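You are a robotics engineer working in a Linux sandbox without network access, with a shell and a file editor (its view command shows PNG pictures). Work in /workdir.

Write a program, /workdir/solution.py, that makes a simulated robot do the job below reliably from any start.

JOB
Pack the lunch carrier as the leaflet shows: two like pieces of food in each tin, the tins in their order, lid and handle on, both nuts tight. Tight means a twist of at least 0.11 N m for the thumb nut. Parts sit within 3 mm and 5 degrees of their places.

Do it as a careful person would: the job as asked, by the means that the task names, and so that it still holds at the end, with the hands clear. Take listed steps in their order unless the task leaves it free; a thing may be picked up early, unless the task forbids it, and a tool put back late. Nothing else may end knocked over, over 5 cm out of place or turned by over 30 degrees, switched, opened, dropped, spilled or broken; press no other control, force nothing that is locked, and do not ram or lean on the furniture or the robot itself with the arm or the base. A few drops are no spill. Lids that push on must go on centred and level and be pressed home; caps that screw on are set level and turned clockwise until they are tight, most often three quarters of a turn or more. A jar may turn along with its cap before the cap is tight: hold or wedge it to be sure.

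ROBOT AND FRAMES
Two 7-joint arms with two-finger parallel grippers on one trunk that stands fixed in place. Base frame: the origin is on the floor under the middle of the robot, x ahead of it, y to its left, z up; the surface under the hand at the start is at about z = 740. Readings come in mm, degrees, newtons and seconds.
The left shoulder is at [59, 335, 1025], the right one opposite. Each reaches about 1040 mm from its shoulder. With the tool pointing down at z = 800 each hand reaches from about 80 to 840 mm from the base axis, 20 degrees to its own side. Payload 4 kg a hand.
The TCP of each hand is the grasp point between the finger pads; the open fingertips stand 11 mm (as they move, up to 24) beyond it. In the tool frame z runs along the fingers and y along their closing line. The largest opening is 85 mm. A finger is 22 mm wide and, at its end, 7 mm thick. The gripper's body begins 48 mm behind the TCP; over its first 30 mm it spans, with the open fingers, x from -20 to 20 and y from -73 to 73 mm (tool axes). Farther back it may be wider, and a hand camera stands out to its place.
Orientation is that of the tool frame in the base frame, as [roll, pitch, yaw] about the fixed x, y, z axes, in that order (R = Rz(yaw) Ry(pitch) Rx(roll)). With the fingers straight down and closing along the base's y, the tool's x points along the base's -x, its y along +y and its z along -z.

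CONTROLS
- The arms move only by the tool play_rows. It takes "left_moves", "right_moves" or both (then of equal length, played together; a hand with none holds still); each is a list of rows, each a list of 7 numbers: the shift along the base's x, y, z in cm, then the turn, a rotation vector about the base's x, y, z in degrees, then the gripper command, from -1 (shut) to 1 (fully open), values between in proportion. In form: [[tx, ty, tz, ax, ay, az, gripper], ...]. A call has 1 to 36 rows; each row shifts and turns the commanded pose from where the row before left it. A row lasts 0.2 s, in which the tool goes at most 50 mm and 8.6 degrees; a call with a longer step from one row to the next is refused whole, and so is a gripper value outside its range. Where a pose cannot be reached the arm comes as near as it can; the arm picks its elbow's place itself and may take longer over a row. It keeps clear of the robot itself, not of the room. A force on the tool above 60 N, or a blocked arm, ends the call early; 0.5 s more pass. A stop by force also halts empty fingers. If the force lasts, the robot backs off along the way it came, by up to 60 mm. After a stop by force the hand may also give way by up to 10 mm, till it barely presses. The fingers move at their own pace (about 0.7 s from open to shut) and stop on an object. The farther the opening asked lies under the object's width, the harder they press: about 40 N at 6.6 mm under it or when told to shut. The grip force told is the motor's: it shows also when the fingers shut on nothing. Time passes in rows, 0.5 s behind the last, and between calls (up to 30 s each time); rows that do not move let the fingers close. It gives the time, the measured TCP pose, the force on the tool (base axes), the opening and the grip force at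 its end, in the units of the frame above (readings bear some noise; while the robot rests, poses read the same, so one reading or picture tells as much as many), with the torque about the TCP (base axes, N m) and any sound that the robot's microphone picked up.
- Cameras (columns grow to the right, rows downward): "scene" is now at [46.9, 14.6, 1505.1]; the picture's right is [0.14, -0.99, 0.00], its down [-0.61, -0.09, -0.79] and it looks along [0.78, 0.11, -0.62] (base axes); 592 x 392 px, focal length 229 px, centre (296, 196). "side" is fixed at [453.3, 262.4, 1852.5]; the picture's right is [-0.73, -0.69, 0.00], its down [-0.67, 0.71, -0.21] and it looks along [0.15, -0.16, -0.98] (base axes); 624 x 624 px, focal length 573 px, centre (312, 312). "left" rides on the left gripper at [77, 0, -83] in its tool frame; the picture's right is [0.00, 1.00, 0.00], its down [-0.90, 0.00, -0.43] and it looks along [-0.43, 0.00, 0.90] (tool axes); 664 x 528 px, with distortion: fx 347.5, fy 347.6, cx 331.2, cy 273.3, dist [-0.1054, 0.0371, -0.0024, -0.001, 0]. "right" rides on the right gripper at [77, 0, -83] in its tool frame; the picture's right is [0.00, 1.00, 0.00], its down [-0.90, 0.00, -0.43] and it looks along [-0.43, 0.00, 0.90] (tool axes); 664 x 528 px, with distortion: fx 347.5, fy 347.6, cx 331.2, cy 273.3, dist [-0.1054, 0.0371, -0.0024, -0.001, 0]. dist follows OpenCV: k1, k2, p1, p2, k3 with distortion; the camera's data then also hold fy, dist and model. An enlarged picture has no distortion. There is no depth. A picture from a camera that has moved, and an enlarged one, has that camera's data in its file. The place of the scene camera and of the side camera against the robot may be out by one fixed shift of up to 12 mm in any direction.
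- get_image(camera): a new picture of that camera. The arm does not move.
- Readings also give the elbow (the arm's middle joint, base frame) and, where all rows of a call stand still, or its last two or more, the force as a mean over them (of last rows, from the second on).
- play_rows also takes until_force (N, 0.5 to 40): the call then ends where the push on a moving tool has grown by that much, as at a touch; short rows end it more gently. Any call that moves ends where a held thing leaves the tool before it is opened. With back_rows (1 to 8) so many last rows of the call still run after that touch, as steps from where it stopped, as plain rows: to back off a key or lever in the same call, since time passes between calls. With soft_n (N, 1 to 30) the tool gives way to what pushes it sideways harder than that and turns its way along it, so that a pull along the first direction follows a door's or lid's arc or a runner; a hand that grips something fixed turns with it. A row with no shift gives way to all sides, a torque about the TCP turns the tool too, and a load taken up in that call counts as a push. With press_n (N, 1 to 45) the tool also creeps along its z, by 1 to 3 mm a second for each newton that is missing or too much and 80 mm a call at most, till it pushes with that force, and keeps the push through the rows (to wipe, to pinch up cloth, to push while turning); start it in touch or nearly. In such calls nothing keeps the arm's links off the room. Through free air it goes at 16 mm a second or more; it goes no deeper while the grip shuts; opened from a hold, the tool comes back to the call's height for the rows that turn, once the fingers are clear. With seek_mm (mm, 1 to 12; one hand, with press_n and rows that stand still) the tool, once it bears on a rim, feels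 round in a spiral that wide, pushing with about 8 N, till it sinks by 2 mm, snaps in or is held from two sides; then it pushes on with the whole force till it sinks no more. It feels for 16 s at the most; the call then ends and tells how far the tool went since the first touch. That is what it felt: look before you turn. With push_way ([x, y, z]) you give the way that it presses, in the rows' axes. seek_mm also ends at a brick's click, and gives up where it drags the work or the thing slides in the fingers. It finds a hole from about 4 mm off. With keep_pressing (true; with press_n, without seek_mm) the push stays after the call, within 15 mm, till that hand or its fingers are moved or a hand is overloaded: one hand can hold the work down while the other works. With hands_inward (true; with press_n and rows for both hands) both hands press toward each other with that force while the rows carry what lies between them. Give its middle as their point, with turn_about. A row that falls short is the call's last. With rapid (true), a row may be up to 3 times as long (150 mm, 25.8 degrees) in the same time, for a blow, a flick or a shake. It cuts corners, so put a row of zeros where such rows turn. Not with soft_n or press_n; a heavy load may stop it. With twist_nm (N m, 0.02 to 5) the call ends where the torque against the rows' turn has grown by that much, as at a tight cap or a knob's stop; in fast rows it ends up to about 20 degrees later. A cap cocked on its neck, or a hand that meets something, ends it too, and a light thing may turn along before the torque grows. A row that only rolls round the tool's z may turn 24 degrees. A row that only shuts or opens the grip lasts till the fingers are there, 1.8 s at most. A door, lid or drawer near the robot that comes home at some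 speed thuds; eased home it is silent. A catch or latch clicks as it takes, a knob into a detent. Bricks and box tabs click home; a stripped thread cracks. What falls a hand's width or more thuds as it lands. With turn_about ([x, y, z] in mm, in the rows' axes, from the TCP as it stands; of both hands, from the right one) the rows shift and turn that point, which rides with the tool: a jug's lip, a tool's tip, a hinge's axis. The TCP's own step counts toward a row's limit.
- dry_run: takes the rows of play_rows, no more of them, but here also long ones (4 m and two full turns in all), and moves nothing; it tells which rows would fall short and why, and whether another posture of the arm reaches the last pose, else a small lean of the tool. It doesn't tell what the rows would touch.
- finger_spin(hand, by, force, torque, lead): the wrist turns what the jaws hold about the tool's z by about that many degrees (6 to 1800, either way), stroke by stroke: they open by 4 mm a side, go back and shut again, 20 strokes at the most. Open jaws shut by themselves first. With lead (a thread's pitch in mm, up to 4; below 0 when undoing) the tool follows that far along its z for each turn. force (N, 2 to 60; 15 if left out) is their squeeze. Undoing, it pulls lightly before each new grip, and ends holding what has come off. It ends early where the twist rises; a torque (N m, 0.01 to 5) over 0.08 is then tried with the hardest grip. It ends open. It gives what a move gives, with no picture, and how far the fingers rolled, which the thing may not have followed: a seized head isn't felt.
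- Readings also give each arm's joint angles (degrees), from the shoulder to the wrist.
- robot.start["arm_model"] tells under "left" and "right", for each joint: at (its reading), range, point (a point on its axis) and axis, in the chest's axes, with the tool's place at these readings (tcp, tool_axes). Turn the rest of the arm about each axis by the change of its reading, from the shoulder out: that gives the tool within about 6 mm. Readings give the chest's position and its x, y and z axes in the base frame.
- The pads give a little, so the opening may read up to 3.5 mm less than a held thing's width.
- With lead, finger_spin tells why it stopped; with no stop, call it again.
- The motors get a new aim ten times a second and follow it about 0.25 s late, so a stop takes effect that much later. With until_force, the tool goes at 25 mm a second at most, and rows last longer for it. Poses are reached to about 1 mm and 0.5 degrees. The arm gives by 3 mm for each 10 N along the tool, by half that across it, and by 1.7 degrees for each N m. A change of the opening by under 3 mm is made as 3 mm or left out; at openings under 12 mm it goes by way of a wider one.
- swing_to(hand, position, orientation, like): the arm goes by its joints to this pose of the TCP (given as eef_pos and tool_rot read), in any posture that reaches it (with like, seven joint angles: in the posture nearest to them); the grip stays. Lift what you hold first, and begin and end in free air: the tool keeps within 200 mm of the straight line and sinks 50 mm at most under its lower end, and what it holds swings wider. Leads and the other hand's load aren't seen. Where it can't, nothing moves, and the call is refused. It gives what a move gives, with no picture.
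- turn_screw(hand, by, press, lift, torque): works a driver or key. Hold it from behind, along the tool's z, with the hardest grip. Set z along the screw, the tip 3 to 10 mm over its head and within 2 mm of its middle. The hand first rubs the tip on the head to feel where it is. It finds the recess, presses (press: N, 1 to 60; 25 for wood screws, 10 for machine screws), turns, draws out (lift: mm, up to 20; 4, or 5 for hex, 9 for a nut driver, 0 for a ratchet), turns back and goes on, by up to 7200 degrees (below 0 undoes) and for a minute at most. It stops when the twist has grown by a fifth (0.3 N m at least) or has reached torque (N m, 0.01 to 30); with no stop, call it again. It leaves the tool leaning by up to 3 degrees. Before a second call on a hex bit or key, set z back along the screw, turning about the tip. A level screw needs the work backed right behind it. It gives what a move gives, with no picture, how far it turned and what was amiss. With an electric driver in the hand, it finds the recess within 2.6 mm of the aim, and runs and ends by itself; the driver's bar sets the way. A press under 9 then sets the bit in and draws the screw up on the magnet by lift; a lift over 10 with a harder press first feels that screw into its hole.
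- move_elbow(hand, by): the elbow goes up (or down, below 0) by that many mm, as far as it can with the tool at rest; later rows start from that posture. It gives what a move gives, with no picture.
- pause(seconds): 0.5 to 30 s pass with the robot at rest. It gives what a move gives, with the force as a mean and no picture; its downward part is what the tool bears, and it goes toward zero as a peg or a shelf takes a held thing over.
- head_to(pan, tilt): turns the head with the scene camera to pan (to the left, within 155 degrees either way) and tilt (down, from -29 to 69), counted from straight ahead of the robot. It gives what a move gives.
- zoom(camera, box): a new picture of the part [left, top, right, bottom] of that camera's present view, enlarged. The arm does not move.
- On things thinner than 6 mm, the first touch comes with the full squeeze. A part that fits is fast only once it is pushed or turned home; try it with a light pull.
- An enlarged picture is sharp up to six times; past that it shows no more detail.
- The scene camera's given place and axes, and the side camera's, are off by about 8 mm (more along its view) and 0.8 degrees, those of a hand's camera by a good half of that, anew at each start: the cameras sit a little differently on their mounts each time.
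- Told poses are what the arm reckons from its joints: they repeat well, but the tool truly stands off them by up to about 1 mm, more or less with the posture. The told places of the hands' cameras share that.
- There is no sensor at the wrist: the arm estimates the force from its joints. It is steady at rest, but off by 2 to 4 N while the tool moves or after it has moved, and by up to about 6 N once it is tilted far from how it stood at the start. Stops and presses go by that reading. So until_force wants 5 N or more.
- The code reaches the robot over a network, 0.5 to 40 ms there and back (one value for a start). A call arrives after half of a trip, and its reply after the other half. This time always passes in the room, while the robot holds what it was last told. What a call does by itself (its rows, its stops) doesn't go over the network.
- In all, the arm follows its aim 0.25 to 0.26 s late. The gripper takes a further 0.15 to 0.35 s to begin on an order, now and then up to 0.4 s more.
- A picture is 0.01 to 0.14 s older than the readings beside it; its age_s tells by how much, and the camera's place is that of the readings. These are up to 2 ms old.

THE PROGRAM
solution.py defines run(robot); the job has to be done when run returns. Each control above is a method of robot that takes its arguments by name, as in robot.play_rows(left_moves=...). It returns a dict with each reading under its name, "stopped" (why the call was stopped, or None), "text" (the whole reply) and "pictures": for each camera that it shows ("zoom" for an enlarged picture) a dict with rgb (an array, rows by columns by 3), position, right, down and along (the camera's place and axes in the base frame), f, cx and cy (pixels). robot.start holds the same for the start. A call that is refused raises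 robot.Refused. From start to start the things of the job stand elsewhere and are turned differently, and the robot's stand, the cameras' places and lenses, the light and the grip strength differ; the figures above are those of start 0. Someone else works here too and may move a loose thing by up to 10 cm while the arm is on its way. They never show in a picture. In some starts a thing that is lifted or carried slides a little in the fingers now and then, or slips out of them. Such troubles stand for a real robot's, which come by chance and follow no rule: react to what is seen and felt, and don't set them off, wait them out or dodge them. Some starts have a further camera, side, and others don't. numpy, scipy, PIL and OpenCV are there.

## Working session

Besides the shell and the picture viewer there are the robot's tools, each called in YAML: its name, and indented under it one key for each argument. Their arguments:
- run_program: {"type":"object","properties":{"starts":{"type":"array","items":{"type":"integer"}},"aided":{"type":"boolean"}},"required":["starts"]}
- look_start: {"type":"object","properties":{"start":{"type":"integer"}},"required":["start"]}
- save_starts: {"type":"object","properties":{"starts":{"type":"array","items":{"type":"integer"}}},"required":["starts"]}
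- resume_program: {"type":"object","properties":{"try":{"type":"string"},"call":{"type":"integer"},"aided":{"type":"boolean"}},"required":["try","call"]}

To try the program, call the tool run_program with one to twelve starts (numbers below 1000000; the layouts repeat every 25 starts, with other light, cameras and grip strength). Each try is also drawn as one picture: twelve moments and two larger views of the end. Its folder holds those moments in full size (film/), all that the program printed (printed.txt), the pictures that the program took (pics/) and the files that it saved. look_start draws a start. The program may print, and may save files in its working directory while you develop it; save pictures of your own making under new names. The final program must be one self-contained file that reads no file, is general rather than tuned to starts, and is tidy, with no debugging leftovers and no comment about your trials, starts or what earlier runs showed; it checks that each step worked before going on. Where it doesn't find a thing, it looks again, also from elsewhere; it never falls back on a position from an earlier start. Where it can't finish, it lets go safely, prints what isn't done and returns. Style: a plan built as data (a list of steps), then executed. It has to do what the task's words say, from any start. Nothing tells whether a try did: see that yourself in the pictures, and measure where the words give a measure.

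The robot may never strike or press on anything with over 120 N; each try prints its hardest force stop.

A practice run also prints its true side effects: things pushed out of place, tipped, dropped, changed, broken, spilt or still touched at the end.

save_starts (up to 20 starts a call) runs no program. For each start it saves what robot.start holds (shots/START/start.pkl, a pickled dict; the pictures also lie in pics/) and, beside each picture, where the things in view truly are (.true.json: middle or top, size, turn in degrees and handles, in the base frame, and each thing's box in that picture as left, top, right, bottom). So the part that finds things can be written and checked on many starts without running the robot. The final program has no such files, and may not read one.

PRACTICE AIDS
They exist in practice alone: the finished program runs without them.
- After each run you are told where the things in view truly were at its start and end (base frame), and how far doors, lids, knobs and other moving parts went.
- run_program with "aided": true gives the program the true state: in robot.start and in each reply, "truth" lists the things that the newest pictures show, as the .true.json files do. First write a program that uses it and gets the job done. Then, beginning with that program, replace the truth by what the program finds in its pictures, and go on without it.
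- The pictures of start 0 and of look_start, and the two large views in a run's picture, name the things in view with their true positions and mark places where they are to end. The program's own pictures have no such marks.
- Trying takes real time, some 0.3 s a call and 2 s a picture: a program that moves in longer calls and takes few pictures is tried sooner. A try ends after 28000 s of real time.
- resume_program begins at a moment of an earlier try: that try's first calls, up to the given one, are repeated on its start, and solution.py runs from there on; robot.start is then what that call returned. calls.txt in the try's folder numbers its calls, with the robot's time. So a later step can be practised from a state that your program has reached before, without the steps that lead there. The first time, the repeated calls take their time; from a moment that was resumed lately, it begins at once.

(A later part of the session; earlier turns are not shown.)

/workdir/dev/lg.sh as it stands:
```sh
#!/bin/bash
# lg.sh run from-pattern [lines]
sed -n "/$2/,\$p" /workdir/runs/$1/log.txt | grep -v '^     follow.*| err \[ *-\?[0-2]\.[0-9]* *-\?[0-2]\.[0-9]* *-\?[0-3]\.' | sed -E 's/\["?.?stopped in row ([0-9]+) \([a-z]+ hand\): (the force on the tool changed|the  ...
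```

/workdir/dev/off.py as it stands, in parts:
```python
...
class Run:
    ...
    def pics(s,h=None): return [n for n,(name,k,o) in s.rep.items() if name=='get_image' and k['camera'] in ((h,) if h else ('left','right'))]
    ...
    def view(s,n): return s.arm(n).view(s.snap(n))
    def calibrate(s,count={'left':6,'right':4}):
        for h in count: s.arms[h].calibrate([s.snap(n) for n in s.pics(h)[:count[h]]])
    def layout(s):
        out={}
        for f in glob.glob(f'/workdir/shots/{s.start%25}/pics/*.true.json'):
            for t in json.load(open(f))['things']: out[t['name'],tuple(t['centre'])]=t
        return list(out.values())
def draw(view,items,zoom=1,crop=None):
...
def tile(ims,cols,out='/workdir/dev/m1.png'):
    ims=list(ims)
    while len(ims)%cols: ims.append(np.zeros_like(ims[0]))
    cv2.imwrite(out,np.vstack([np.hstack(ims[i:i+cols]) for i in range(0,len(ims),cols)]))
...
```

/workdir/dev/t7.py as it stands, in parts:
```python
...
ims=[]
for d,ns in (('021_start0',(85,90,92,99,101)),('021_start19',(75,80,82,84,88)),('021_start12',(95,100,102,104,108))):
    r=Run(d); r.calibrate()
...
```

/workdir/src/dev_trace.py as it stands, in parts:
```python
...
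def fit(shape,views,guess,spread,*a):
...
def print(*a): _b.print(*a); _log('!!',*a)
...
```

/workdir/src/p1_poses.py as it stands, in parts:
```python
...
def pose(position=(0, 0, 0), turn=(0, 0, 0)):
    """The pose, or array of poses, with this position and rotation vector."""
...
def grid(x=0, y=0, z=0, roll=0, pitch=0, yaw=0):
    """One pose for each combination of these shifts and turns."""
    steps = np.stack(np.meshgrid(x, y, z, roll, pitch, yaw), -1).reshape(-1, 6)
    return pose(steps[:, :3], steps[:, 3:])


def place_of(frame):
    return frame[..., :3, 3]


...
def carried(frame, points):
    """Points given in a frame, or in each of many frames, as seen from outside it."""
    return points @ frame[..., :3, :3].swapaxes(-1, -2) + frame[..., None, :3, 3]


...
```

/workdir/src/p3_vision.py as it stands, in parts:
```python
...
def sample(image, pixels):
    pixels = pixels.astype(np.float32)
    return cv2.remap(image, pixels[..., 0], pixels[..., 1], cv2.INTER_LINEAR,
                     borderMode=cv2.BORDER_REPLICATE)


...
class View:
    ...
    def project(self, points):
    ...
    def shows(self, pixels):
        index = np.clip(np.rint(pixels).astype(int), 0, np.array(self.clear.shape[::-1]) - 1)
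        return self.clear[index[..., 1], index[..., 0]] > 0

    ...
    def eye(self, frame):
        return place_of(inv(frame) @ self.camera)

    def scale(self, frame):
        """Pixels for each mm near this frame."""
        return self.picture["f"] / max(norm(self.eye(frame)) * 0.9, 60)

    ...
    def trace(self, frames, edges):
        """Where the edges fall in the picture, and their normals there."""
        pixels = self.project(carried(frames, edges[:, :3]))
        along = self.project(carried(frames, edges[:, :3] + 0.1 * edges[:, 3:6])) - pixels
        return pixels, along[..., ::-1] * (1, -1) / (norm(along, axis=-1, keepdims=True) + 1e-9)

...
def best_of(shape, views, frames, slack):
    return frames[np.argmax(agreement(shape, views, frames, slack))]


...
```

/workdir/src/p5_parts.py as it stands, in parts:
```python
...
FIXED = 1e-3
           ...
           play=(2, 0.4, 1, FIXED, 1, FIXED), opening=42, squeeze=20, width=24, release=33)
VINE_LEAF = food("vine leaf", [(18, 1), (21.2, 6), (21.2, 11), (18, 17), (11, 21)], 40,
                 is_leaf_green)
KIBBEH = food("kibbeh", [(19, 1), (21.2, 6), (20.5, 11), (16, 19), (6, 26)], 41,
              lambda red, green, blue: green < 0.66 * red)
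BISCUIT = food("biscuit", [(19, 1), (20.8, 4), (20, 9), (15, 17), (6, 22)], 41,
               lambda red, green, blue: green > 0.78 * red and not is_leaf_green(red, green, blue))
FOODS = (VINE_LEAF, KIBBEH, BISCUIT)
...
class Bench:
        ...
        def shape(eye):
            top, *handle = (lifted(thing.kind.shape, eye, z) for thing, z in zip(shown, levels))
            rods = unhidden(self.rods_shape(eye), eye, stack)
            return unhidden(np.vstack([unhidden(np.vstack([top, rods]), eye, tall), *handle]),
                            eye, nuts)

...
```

View /workdir/dev/m1.png

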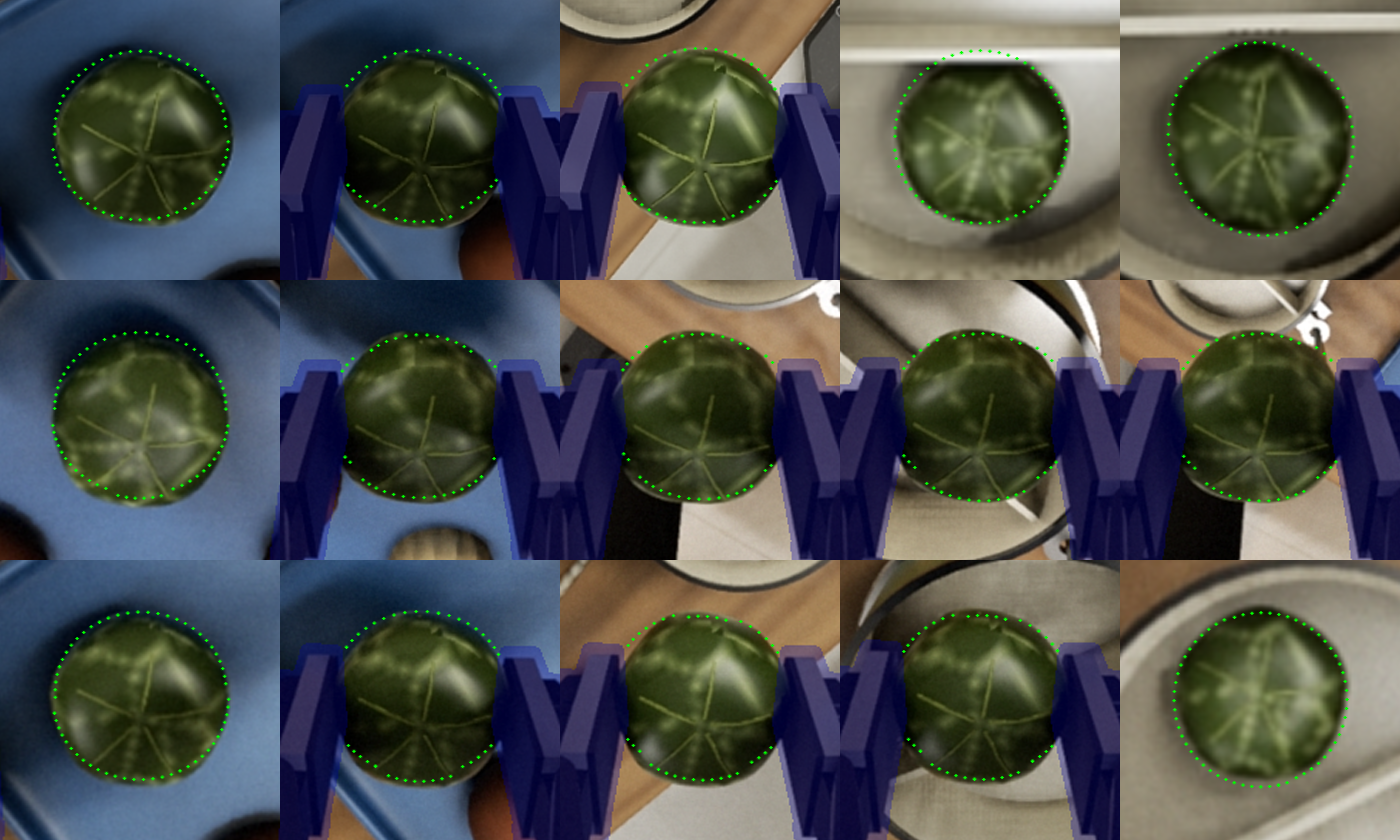

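```bash
cd /workdir/runs && grep -l -i "kibbeh\|vine" 0{09,10,11,12,13,14,15,16,17,18}*/solution.py; for d in 009 010 011 012 013 014 015; do echo "--- $d"; ls ${d}_start0/*.txt | tr '\n' ' '; grep -c . ${d}_start0/printed.txt; done; tail -n 16 011_start0/solution.py | cut -c1-240
```

```text
010_start0/solution.py
011_start0/solution.py
012_start0/solution.py
013_start0/solution.py
--- 009
009_start0/calls.txt 009_start0/log.txt 009_start0/printed.txt 0
--- 010
010_start0/calls.txt 010_start0/log.txt 010_start0/printed.txt 0
--- 011
011_start0/calls.txt 011_start0/log.txt 011_start0/printed.txt 0
--- 012
012_start0/calls.txt 012_start0/log.txt 012_start0/printed.txt 0
--- 013
013_start0/calls.txt 013_start0/log.txt 013_start0/printed.txt 0
--- 014
014_start0/calls.txt 014_start0/log.txt 014_start0/printed.txt 0
--- 015
015_start0/calls.txt 015_start0/log.txt 015_start0/printed.txt 0
        b.move(h,V+[0,0,180],R); b.jaw(h,60); b.move(h,V+[0,0,26],step=20); b.jaw(h,g); b.still(h); b.by(h,[0,0,30],still=2); b.snap(h,f'g{x}{y}')
    def tin(name,yaw,floor):
        l='left'; b.see(); G,y=b.at(name); y=y+180*np.round((yaw-y)/180)
        g=G+58.5*unit(y+90); b.move(l,g+[0,0,200],ori(y)) if reach(l,g+[0,0,200],ori(y))<720 else b.move(l,g+[-40,0,100],ori(y)); b.jaw(l,30); b.move(l,g+[0,0,80]); b.move(l,g+[0,0,36],step=20); b.jaw(l,0)
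        b.by(l,[-10,0,30]); b.move(l,[560,380,940]); g=F+58.5*unit(FY+90)
        b.move(l,g+[0,0,940],ori(FY)); b.move(l,g+[0,0,902],still=2); b.snap(l,name[:3]+'0'); b.truth(name)
        d=F-b.at(name)[0]; d[2]=0
        b.move(l,g+d+[0,0,880],step=4,until_force=6); b.move(l,g+d+[0,0,floor+25],step=5,until_force=8); b.snap(l,name[:3]+'1'); b.truth(name)
        b.jaw(l,20); b.move(l,g+[0,0,930]); b.move(l,[450,450,1000],ori(180)); b.scene(F+[0,0,800],300,'s'+name[:3]); b.truth(name,'carrier frame')
    put(1,751); get(575,-245,36); put(-1,751); b.truth('stuffed vine leaf'); b.move(h,[560,-150,950])
    tin('red tin',19,787)
    z=b.at('red tin')[0][2]+4
    get(575,-95,37); put(1,z); get(645,-170,34); put(-1,z); b.truth('kibbeh dome'); b.move(h,[560,-150,950])
    tin('yellow tin',102,z+36)
    z=b.at('yellow tin')[0][2]+4
    get(575,-170,37); put(1,z); get(645,-245,34); put(-1,z); b.truth('semolina biscuit'); b.move(h,[560,-150,950])
```

```bash
cd /workdir/runs && for d in 012 013; do echo "--- $d"; tail -n 14 ${d}_start0/solution.py | cut -c1-220; grep -v "^move\|TRUE" ${d}_start0/log.txt | sed -E 's/.*gap ([0-9.]+) ([0-9.]+) J.* t ([0-9.]+)(.*)/\1:\2\4/' | tr '\n' ' ' | cut -c1-1800; echo; done
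```

```text
--- 012
def run(robot):
    b=B(robot); h='right'; b.quiet=True
    b.call('swing_to',hand=h,position=[520,-300,1000],orientation=[180,0,0],like=[0,25,0,85,0,70,0]); b.sync(h)
    for n,x,y,lim in(('bisc',575,-170,30),('bisc',645,-245,30),('vine',575,-245,30),('kib',575,-95,30)):
        V=np.array([x,y,744.]); R=ori(140)
        b.move(h,V+[0,0,100],R); b.jaw(h,56); b.move(h,V+[0,0,40],step=20);b.move(h,V+[0,0,24],step=5)
        out=[]
        for g in np.arange(44,35.9,-.5):
            o=b.jaw(h,g); o2=b.still(h,2)
            out.append(f"{g}:{o['right_finger_gap']}/{o['right_finger_force']}>{o2['right_finger_gap']}/{o2['right_finger_force']}"+('S' if o['stopped'] else '')+('C' if 'crash' in o['text']+o2['text'] else ''))
            b.jaw(h,48)
            if out[-1].endswith('C'): break
        print(n,' '.join(out))
        b.jaw(h,56); b.move(h,V+[0,0,100],R)
bisc 44.0:44.5/0.1>44.5/0.0 43.5:43.3/0.0>43.3/0.0 43.0:43.3/0.0>43.3/0.1 42.5:42.5/0.0>42.5/0.0 42.0:42.5/0.1>42.5/0.1 41.5:42.1/2.7>42.1/2.8 41.0:42.1/3.3>42.1/3.2 40.5:42.1/4.0>42.1/5.0 40.0:42.1/8.2>42.1/7.9 39.5:42.1/7.9>42.1/7.6 39.0:42.1/10.7>42.1/9.9 38.5:42.1/15.2>42.1/15.2 38.0:42.1/15.0>42.1/15.5 37.5:42.1/19.4>42.1/19.2 37.0:35.1/0.1>37.8/0.0SC bisc 44.0:44.1/0.0>44.1/0.0 43.5:44.1/0.1>44.1/0.1 43.0:43.3/0.1>43.3/0.0 42.5:43.3/0.1>43.3/0.0 42.0:42.1/0.2>42.1/0.3 41.5:42.1/2.4>42.1/3.0 41.0:42.1/4.1>42.1/3.1 40.5:42.1/4.9>42.1/4.8 40.0:42.1/7.8>42.1/7.3 39.5:42.1/7.9>42.1/8.2 39.0:42.1/13.3>42.1/13.6 38.5:42.1/14.9>42.1/15.5 38.0:42.1/15.8>42.1/15.6 37.5:42.1/20.9>42.1/21.7 37.0:35.1/0.1>37.8/0.0SC vine 44.0:44.1/0.1>44.1/0.0 43.5:44.1/0.0>44.1/0.1 43.0:43.3/0.1>43.3/0.1 42.5:43.3/0.0>43.3/0.0 42.0:42.5/0.3>42.5/0.6 41.5:41.7/0.4>41.7/0.8 41.0:40.2/1.2>39.8/1.1 40.5:41.0/1.3>41.0/0.9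 40.0:40.6/1.2>40.6/0.6 39.5:39.4/2.1>39.4/1.3 39.0:39.8/1.7>39.8/0.8 38.5:39.4/1.7>39.4/1.7 38.0:38.6/2.5>38.6/2.2 37.5:38.2/1.8>38.2/2.0 37.0:37.8/2.5>37.8/2.6 36.5:37.8/3.0>37.8/2.8 36.0:36.7/2.7>36.3/0.9S kib 44.0:44.1/0.2>44.1/0.0 43.5:44.1/0.1>44.1/0.0 43.0:42.9/0.1>42.9/0.1 42.5:42.9/0.1>42.9/0.0 42.0:42.5/0.5>42.5/0.2 41.5:41.7/1.6>41.7/2.2 41.0:41.7/2.9>41.7/2.4 40.5:41.3/3.3>41.3/2.4 40.0:41.3/3.6>41.3/3.6 39.5:41.0/6.4>41.0/6.2 39.0:39.4/34.6>47.6/1.4 38.5:39.8/8.5>39.8/1.2S 38.0:40.2/0.0>38.2/4.1S 37.5:37.8/0.6>38.2/2.5S 37.0:38.2/3.1>38.2/3.1 36.5:37.8/6.2>37.8/5.9 36.0:37.8/4.4>37.8/4.9 

--- 013
        X,y=b.at(name); e=(FY-y+90)%180-90; p,R=b.pose(l); g=F+rz(e).apply((p-X)*[1,1,0]); R=rz(e)*R
        b.move(l,g+[0,0,915],R); b.move(l,g+[0,0,902],R,still=2); b.snap(l,name[:3]+'1'); b.truth(name)
        b.move(l,g+[0,0,880],step=4,until_force=6); b.move(l,g+[0,0,floor+25],step=5,until_force=8); b.snap(l,name[:3]+'2'); b.truth(name)
        b.jaw(l,20); b.move(l,g+[0,0,930]); b.move(l,[450,450,1000],ori(180)); b.scene(F+[0,0,800],300,'s'+name[:3]); b.truth(name,'carrier frame')
    put(1,751); get(575,-245,40); put(-1,751); b.truth('stuffed vine leaf'); b.move(h,[560,-150,950])
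    tin('red tin',19,787)
    z=b.at('red tin')[0][2]+4
    get(575,-95,41); put(1,z); get(645,-170,41); put(-1,z); b.truth('kibbeh dome'); b.move(h,[560,-150,950])
    tin('yellow tin',102,z+36)
    z=b.at('yellow tin')[0][2]+4
    get(575,-170,41); put(1,z); get(645,-245,41); put(-1,z); b.truth('semolina biscuit'); b.move(h,[560,-150,950])
    b.quiet=False
    L=np.array([827,-78,740.]); R=ori(200,25,20)
    b.move(h,L+[0,0,110],R); b.jaw(h,50); b.snap(h,'l0'); b.move(h,L+[0,0,40]-R.apply([0,0,0])+[-8,-3,0],step=15); b.snap(h,'l1'); b.scene(L,200,'sl')
touch [575.7, -244.5, 766.4] [-2.4, -1.1, 1.3] 40 40.2 1.3 touch [575.0, -95.3, 766.4] [-1.2, -0.3, 2.8] 41 41.7 1.5 touch [645.8, -170.2, 766.0] [0.4, -0.6, 1.6] 41 41.7 1.4 touch [575.4, -169.6, 766.4] [-1.0, -0.7, 2.4] 41 42.5 5.0 touch [644.8, -244.5, 766.4] [1.8, -0.6, 0.7] 41 42.5 3.4 49.5:0.0   
```

```bash
cd /workdir/dev && export OMP_NUM_THREADS=1 && cat > t8.py <<'EOF'
from off import *
def offsets(v,T,edges,reach):
    px,n=v.trace(T,edges); out=v.project(carried(T,edges[:,:3]+0.1*edges[:,6:9]))-px; k=np.sum(out*n,1); n=n*np.sign(k)[:,None]; k=np.abs(k)/0.1
    st=np.arange(-reach,reach+.01,.1); line=px[:,None]+(st[None]*k[:,None])[...,None]*n[:,None]
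    prof=sample(v.image,line); sl=norm(np.gradient(prof,axis=1),axis=2); ok=v.shows(line).all(1)
    return st,sl[ok]/(sl[ok].max(1,keepdims=True)+1e-6),edges[ok]
data={k.name:[] for k in FOODS}
for d in sorted(glob.glob('/workdir/runs/02[01]_start*')):
    r=Run(d); r.calibrate(); L=r.layout()
    for n in r.pics():
        v=r.view(n); tr=r.rep[n][2].get('truth') or L
        for k,nm in((VINE_LEAF,'vine'),(KIBBEH,'kibbeh'),(BISCUIT,'biscuit')):
            for t in tr:
                if nm in t['name'] and abs(t['foot_top_z'][0]-744)<1:
                    T=pose((*t['centre'][:2],744)); eye=v.eye(T)
                    if norm(eye)>480: continue
                    st,sl,e=offsets(v,T,k.shape(eye),4.5)
                    if len(e)>45: data[k.name].append((sl,np.degrees(np.arcsin(e[:,8])),np.full(len(e),norm(eye))))
pickle.dump((st,data),open('fp.pkl','wb'))
for k,l in data.items():
    sl,e,D=[np.concatenate(x) for x in zip(*l)]; print(k,len(l))
    for near in (0,1):
        out=[]
        for lo in range(-60,60,10):
            m=(e>=lo)&(e<lo+10)&((D<250)==near)
            if m.sum()>15: out.append(f'{lo+5}:{np.median(st[sl[m].argmax(1)]):+.1f}')
        print('  near' if near else '  far ',' '.join(out))
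EOF
python3 t8.py
```

```text
vine leaf 170
  far  -55:+0.6 -45:+3.2 -35:+1.9 -25:-0.1 -15:-0.8 -5:-0.6 5:-0.2 15:+0.6 25:+1.2 35:+1.8 45:+0.4 55:-1.7
  near -35:+3.5 -25:+0.1 -15:-0.8 -5:-0.1 5:+0.2 15:+1.2 25:+1.9 35:+1.4
kibbeh 243
  far  -55:-0.6 -45:-0.1 -35:+1.1 -25:+0.6 -15:-0.0 -5:-0.2 5:-0.1 15:-0.0 25:+0.8 35:+1.0 45:+1.7 55:+1.6
  near -45:+2.8 -35:+2.2 -25:+2.5 -15:-0.0 -5:+0.0 5:+0.3 15:+0.7 25:+1.7 35:+1.5
biscuit 200
  far  -55:+0.4 -45:+0.9 -35:+1.5 -25:+0.8 -15:-0.0 -5:-0.3 5:+0.2 15:+0.7 25:+1.0 35:+1.1 45:+1.5 55:+2.5
  near -45:+1.5 -35:+1.1 -25:+0.2 -15:-0.1 -5:-0.0 5:+0.6 15:+1.0 25:+1.6 35:+1.8 45:+2.3
```

```bash
cd /workdir && dev/lg.sh 021_start12 '== pack the red' 42 | cut -c1-150; grep -A3 "inspect <lambd" runs/021_start12/log.txt | grep "inspect\|!!" | cut -c1-150
```

```text
== pack the red tin #164 t296.9 cpu22
 #165 l 298.0 n2 [ 551.5 182.7 1000.7] [177.4 -11. -24.1] [ 0.2 -2. -1.6] g 50.5 0.1 
 #166 l 302.2 n15 [702.6 590.4 999.2] [179.8 -8.1 -19.8] [ 0.5 -0.1 -1.5] g 30.4 0.1 
 #168 l 305.2 n12 [757. 559.7 822.2] [-179.9 -8. -19.4] [-0.8 0.2 -1.3] g 30.4 0.0 
 approach tin_sh v1 q0.91 [777.3 614.9 740.9] y160.3 t0.0 d[ 0.5 0 -0.3][0. 0 0.] | err [ 0.3 -0.1 0.9] yaw 0.3 ttilt 0
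 #170 l 308.2 n12 [756.1 559.8 776.2] [-179.9 -8. -19.9] [ 0 -0.1 -1. ] g 30.4 0.0 uf7 
 #171 l 309.7 n2 [756. 559.7 776.2] [-180. -8. -19.9] [ 0.2 -0.4 -0.6] g 4.7 20.7 
 #172 l 311.0 n4 [755.5 559.5 801.4] [-180. -8. -19.9] [-0.6 0.4 -3. ] g 4.7 20.3 
 look tin_sh v1 q0.89 [778. 613.6 766.4] y158.9 t0.6 d[-1.5 0.6 0.3][-0.5 0.4 -1.4] | err [0.8 0.4 0.9] yaw -0.1 ttilt 0
 #174 l 316.3 n23 [533.7 125.7 940.7] [179.6 -7.5 67.4] [ 0 -0.1 -2.2] g 4.7 20.3 
 look tin_sh v1 q0.76 [481. 150.4 905.5] y-113.8 t0.1 d[0. 0.1 0.2][ 0.1 0 0 ] | err [ 0 -0.6 1.5] yaw 0.2 ttilt 0
 #176 l 318.6 n8 [651.9 126.4 901.5] [179.5 -7.7 67.4] [ 0 0.6 -1.5] g 4.7 21.1 
 look tin_sh v1 q0.84 [599.5 151.1 866.3] y-113.8 t0.2 d[0 0.2 0.2][ 0.1 0 0 ] | err [0.4 0.1 1.8] yaw 0.2 ttilt 0
 aim shape v2 q0.69 [600.2 150.9 740.4] y-113.9 t0.0 d[ 0.2 -0.1 0 ][0 0 0.2] | err [0.2 0.9 0.4] yaw 0.1 ttilt 0
 aim rods_s v2 q0.71 [600.6 150.2 740.4] y-114.0 t0.0 d[0.5 0.6 0 ][0 0 -0.1] | err [0.6 0.2 0.4] yaw 0.0 ttilt 0
 #178 l 321.2 n10 [654.1 125.4 883.9] [179.5 -7.7 67.4] [-0.1 0.7 -1.8] g 4.7 20.6 uf5 
 look tin_sh v1 q0.80 [601.8 150.1 848.9] y-113.8 t0.2 d[0 0.1 0.1][0.1 0 0. ] | err [0.7 0.1 0.9] yaw 0.2 ttilt 0
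 #180 l 324.7 n13 [652.9 124.8 825.3] [179.5 -7.7 67. ] [-0.3 0.5 0.7] g 4.3 20.0 uf8 STOP13 the force on the tool changed
 #181 l 327.4 n11 [652.3 126.3 900.8] [179.8 -7.5 67. ] [-0.4 0.3 -2.5] g 4.3 20.9 
!! pack the red tin: the red tin did not go in
 #182 l 328.9 n5 [ 652.8 126.3 1000.2] [179.7 -7.5 67.5] [-0.4 0.3 -2.7] g 4.3 20.6 
== pack the red tin #182 t328.9 cpu23
 look tin_sh v1 q0.74 [600.7 150.3 964.8] y-113.9 t0.4 d[ 0.3 0.6 -0.5][-0.4 -0.1 -0.2] | err [ 0.9 -0.7 4.3] yaw 1.1 ttilt 1
 #184 l 331.3 n9 [531.4 126.1 940.5] [179.4 -7.7 67.3] [ 0.2 1. -1.3] g 4.3 20.4 
 look tin_sh v1 q0.79 [479.7 151.1 903.6] y-114.8 t1.4 d[-0.7 -0.2 -1.3][ 0.8 1.3 -0.7] | err [ 0.3 -0.2 3.6] yaw 0.2 ttilt 1
 #186 l 333.6 n8 [653.2 126.6 901.8] [-179.7 -6.6 67.5] [-0.7 0 -2.7] g 4.3 20.4 
 look tin_sh v1 q0.90 [600.6 151.3 865.1] y-116.0 t0.8 d[-0.4 -0.1 -0.7][-0.2 0.6 -1.5] | err [0.6 0 3.1] yaw 0.0 ttilt 1
 aim shape v2 q0.72 [600.1 150.6 740.4] y-114.3 t0.0 d[ 0.2 -0.1 0.1][0 0 0.1] | err [0.1 0.6 0.9] yaw -0.3 ttilt 0
 aim rods_s v2 q0.74 [600.4 150.1 740.4] y-114.3 t0.0 d[0.4 0.5 0 ][0 0 0.1] | err [0.4 0.1 0.9] yaw -0.3 ttilt 0
 #188 l 336.0 n9 [654.2 127.5 885.9] [179.7 -5.7 69.5] [ 0.5 0.3 -2.6] g 4.3 20.9 uf5 
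 look tin_sh v1 q0.88 [600.9 149.9 848.4] y-114.1 t0.2 d[0 -0.1 -0.2][-0.1 0.1 0 ] | err [ 0.8 -0.1 2.4] yaw -0.1 ttilt 0
 #190 l 339.6 n13 [654.5 126.8 825.9] [-179.8 -6. 68.9] [-0.2 -0.6 -0.1] g 4.3 20.1 uf8 STOP13 the force on the tool changed
 #191 l 340.9 n2 [653.6 126.8 826.1] [-179.8 -6. 68.9] [ 0.1 0.2 -0.4] g 20.1 0.0 
 #192 l 343.6 n11 [595.2 133.4 961.8] [-179.8 -6. 68.9] [-1.2 0.6 -0.6] g 20.1 0.0 
 inspect tin_sh v1 q0.77 [600.8 150.2 787.5] y-114.6 t0.4 d[-0.1 -0.5 0.1][ 0.3 -0.3 0.1] | err [0.7 0.3 0.5] yaw 0.4 ttilt 0
 inspect shape v1 q0.70 [600.6 150.4 740.7] y-114.5 t0.0 d[-0.4 0.1 0.3][ 0 0 -0.2] | err [0.6 0.4 0.7] yaw -0.5 ttilt 0
!! The lunch carrier is packed.
== end #193 t343.6 cpu23
     inspect <lambd v1 q0.93 [634.4 140.1 751.5] y-18.8 t0.0 d[ 2.4 -1.6 -0. ][ 0.  0. -0.] | err [ 0.4 -0.9  0. ] yaw -30.8 ttilt 0
     inspect shape v1 q0.71 [606.3 152.9 741.1] y-110.1 t0.0 d[-1.9  0.   0.6][ 0.   0.  -0.9] | err [ 1.3 -0.1  1.1] yaw -0.1 ttilt 0
!! pack the vine leaf: the vine leaf does not sit right
     inspect <lambd v1 q0.45 [632.4 143.4 751.9] y-20.0 t0.0 d[-0.1 -0.2  0. ][0. 0. 0.] | err [-4.6  1.4  0.4] yaw -30.0 ttilt 0
     inspect shape v1 q0.74 [606.5 152.3 740.4] y-110.0 t0.0 d[ 0.2 -0.1 -0.4][0.  0.  0.3] | err [ 1.5 -0.7  0.4] yaw -0.0 ttilt 0
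     inspect <lambd v1 q0.95 [578.5 161.  751.8] y-21.3 t0.0 d[ 0.3 -2.7 -0. ][0. 0. 0.] | err [ 0.5 -1.   0.3] yaw 11.7 ttilt 0
     inspect shape v1 q0.34 [606.7 152.  740.6] y-110.6 t0.0 d[ 0.3  0.4 -0.2][-0. -0.  0.] | err [6.7 2.  0.6] yaw 3.4 ttilt 0
!! pack the vine leaf: the vine leaf does not sit right
     inspect <lambd v1 q0.51 [572.6 161.6 751.8] y-24.7 t0.0 d[-0.9 -1.3  0. ][ 0. -0.  0.] | err [-5.4  1.6  0.3] yaw 12.3 ttilt 0
     inspect shape v1 q0.72 [600.2 150.6 741. ] y-113.7 t0.0 d[ 0.3 -0.   0.2][-0.   0.   0.5] | err [0.2 0.6 1. ] yaw 0.3 ttilt 0
```

```bash
cd /workdir && python3 - <<'EOF'
p='src/p5_parts.py'; s=open(p).read()
s=s.replace("[(18, 1), (21.2, 6), (21.2, 11), (18, 17), (11, 21)], 40,","[(19, 2), (21.1, 8), (21.1, 13), (19.8, 16.5), (12, 21)], 39,")
s=s.replace("[(19, 1), (21.2, 6), (20.5, 11), (16, 19), (6, 26)]","[(19, 1), (21.1, 6), (20.6, 12), (17, 19.5), (7, 26)]")
s=s.replace("[(19, 1), (20.8, 4), (20, 9), (15, 17), (6, 22)]","[(19, 1), (20.9, 4.5), (20.2, 11), (16, 18), (6, 22)]")
open(p,'w').write(s)
EOF
cd dev; cat > t9.py <<'EOF'
from off import *
ims=[]
for d in ('021_start0','021_start3','021_start12'):
    r=Run(d); r.calibrate()
    for n in r.pics():
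        tr=[t for t in r.rep[n][2]['truth'] if 'vine' in t['name'] and abs(t['foot_top_z'][0]-751)<1.5]
        v=r.view(n)
        for t in tr:
            T=pose((*t['centre'][:2],751))
            if norm(v.eye(T))>360 or not v.shows(v.project(place_of(T)+(0,0,10))) or len(ims)>=24 or (d=='021_start3' and n>140): continue
            g=best_of(VINE_LEAF.shape,[v],T@pose((1.3,.7,0))@grid(*[np.arange(-8,8.1,1)]*2),.5); f,q=fit(VINE_LEAF.shape,[v],g,(3,3,FIXED,FIXED,FIXED,FIXED),(1.5,1,.8))
            im=draw(v,[(VINE_LEAF.shape,f)],zoom=3.2/v.scale(T),crop=(place_of(T)+(0,0,10),110)); e=place_of(f)[:2]-t['centre'][:2]
            cv2.putText(im,f'{d[9:]}#{n} q{q:.2f} {e[0]:.1f},{e[1]:.1f}',(3,14),0,.45,(0,0,255)); ims.append(im)
tile(ims,6)
EOF
python3 t9.py
```

```text
(no output)
```

View /workdir/dev/m1.png

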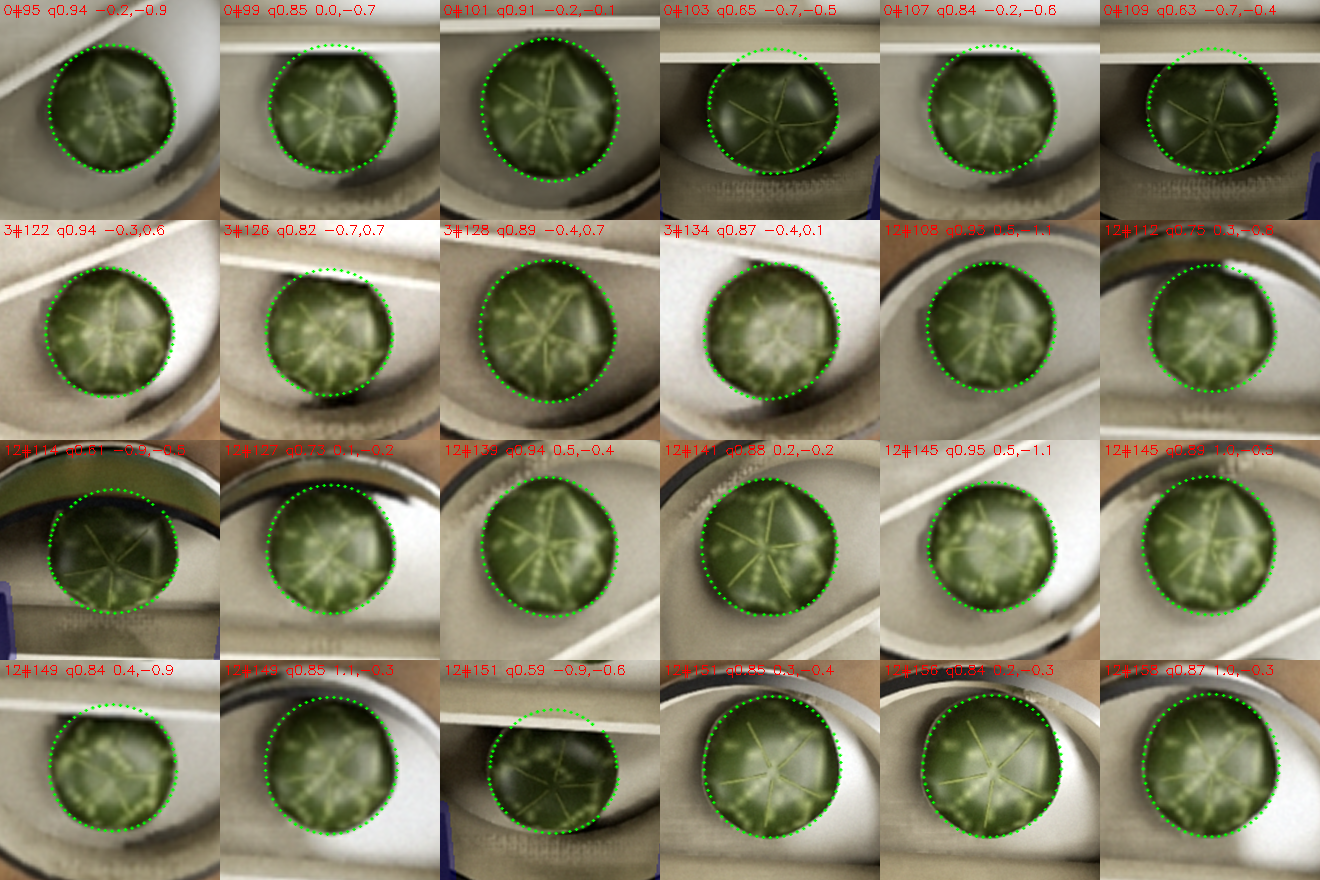

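```bash
cd /workdir/dev; export OMP_NUM_THREADS=1; grep -B1 "look nut" ../runs/021_start*/log.txt | grep -o "start[0-9]*\|#[0-9]*\|q0.*" | tr '\n' ' ' | sed 's/start/\nstart/g' | grep '#\|q0' | cut -c1-120 | head -30; cat > t10.py <<'EOF'
from off import *
ims=[]
for d in ('021_start0','021_start3','021_start12','021_start19'):
    r=Run(d); r.calibrate(); k=0
    for n in r.pics():
        v=r.view(n)
        for t in [t for t in r.rep[n][2]['truth'] if 'nut' in t['name']]:
            T=pose((*t['centre'][:2],t['centre'][2]-8))
            if norm(v.eye(T))>140 or k>=2: continue
            k+=1; f,q=fit(nut_shape,[v],T,(2,2,2,FIXED,FIXED,FIXED))
            im=draw(v,[(nut_shape,f)],zoom=3.5,crop=(place_of(T)+(0,0,10),175)); e=place_of(f)-place_of(T)
            cv2.putText(im,f'{d[9:]}#{n} q{q:.2f} {e}',(3,14),0,.5,(0,0,255)); ims.append(im)
tile(ims,4)
EOF
python3 t10.py
```

```text
start0 #53 
start0 q0.82 [620.   67.8 767. ] y0.1 t0.2 d[-0.9 -0.4 -0.2][ 0.   0.1 -0. ] | err [ 1.1 -0.2  1.5] yaw 17.1 ttilt 0 
start0 #55 
start0 q0.85 [670.  249.7 759.9] y15.0 t0.3 d[-0.  -0.1  0. ][0.  0.1 0. ] | err [ 1.  -0.3  1.4] yaw 18.0 ttilt 0 
start12 #62 
start12 q0.67 [540.5 246.7 765.9] y0.0 t0.1 d[-0.5  0.1 -0. ][-0.   0.1 -0. ] | err [ 0.5 -0.3  1.4] yaw 44.0 ttilt 0 
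start12 q0.67 [540.5 246.7 765.9] y0.0 t0.1 d[-0.5  0.1 -0. ][-0.   0.1 -0. ] | err [ 0.5 -0.3  1.4] yaw 44.0 ttilt 0 
start12 #64 
start12 q0.75 [579.2 324.9 760.1] y-45.0 t0.2 d[-0.   0.1  0. ][-0.   0.1 -0. ] | err [ 0.2 -0.1  2.1] yaw 44.0 ttilt 0 
start19 #53 
start19 q0.92 [593.8 205.2 765.2] y-0.0 t0.3 d[ 1.  -0.3  0.3][ 0.   0.2 -0. ] | err [-0.2  0.3  0.2] yaw 8.0 ttilt 0 
start19 #55 
start19 q0.76 [594.8 429.7 760.6] y45.1 t0.3 d[ 0.1 -0.1  0.4][ 0.   0.1 -0. ] | err [-0.1 -0.3  0.6] yaw 8.1 ttilt 0 
start3 #54 
start3 q0.07 [596.5 263.5 974.2] y0.0 t0.1 d[ 0.6  0.  -0.1][-0.   0.1 -0. ] | err [  1.5  -2.5 234.2] yaw 9.0 ttilt 0 
start3 q0.26 [589.8 263.5 978.6] y0.0 t8.9 d[ 0.1  0.  -0. ][-0. -0. -0.] | err [ -3.9  -2.5 238.6] yaw 9.0 ttilt 0 
start3 #64 
start3 q0.85 [595.6 265.3 765. ] y-0.0 t0.3 d[-0.  -0.5  0.2][ 0.   0.3 -0. ] | err [0.7 0.3 1.5] yaw 10.0 ttilt 0 
start3 #66 
start3 q0.84 [609.3 369.3 760.4] y-0.1 t0.1 d[ 0.1 -0.2  0.2][ 0.   0.2 -0. ] | err [0.3 0.3 0.9] yaw 9.9 ttilt 1 
start3 #77 
start3 q0.85 [619.2 134.  765.8] y-0.0 t0.4 d[1.3 0.1 0.3][-0.   0.4 -0. ] | err [0.3 0.  0.8] yaw 83.0 ttilt 0 
start3 #79 
start3 q0.84 [685.3 340.  759.2] y14.8 t0.3 d[0.1 0.  0.3][ 0.   0.3 -0. ] | err [0.3 0.1 0.7] yaw 82.8 ttilt 0 
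```

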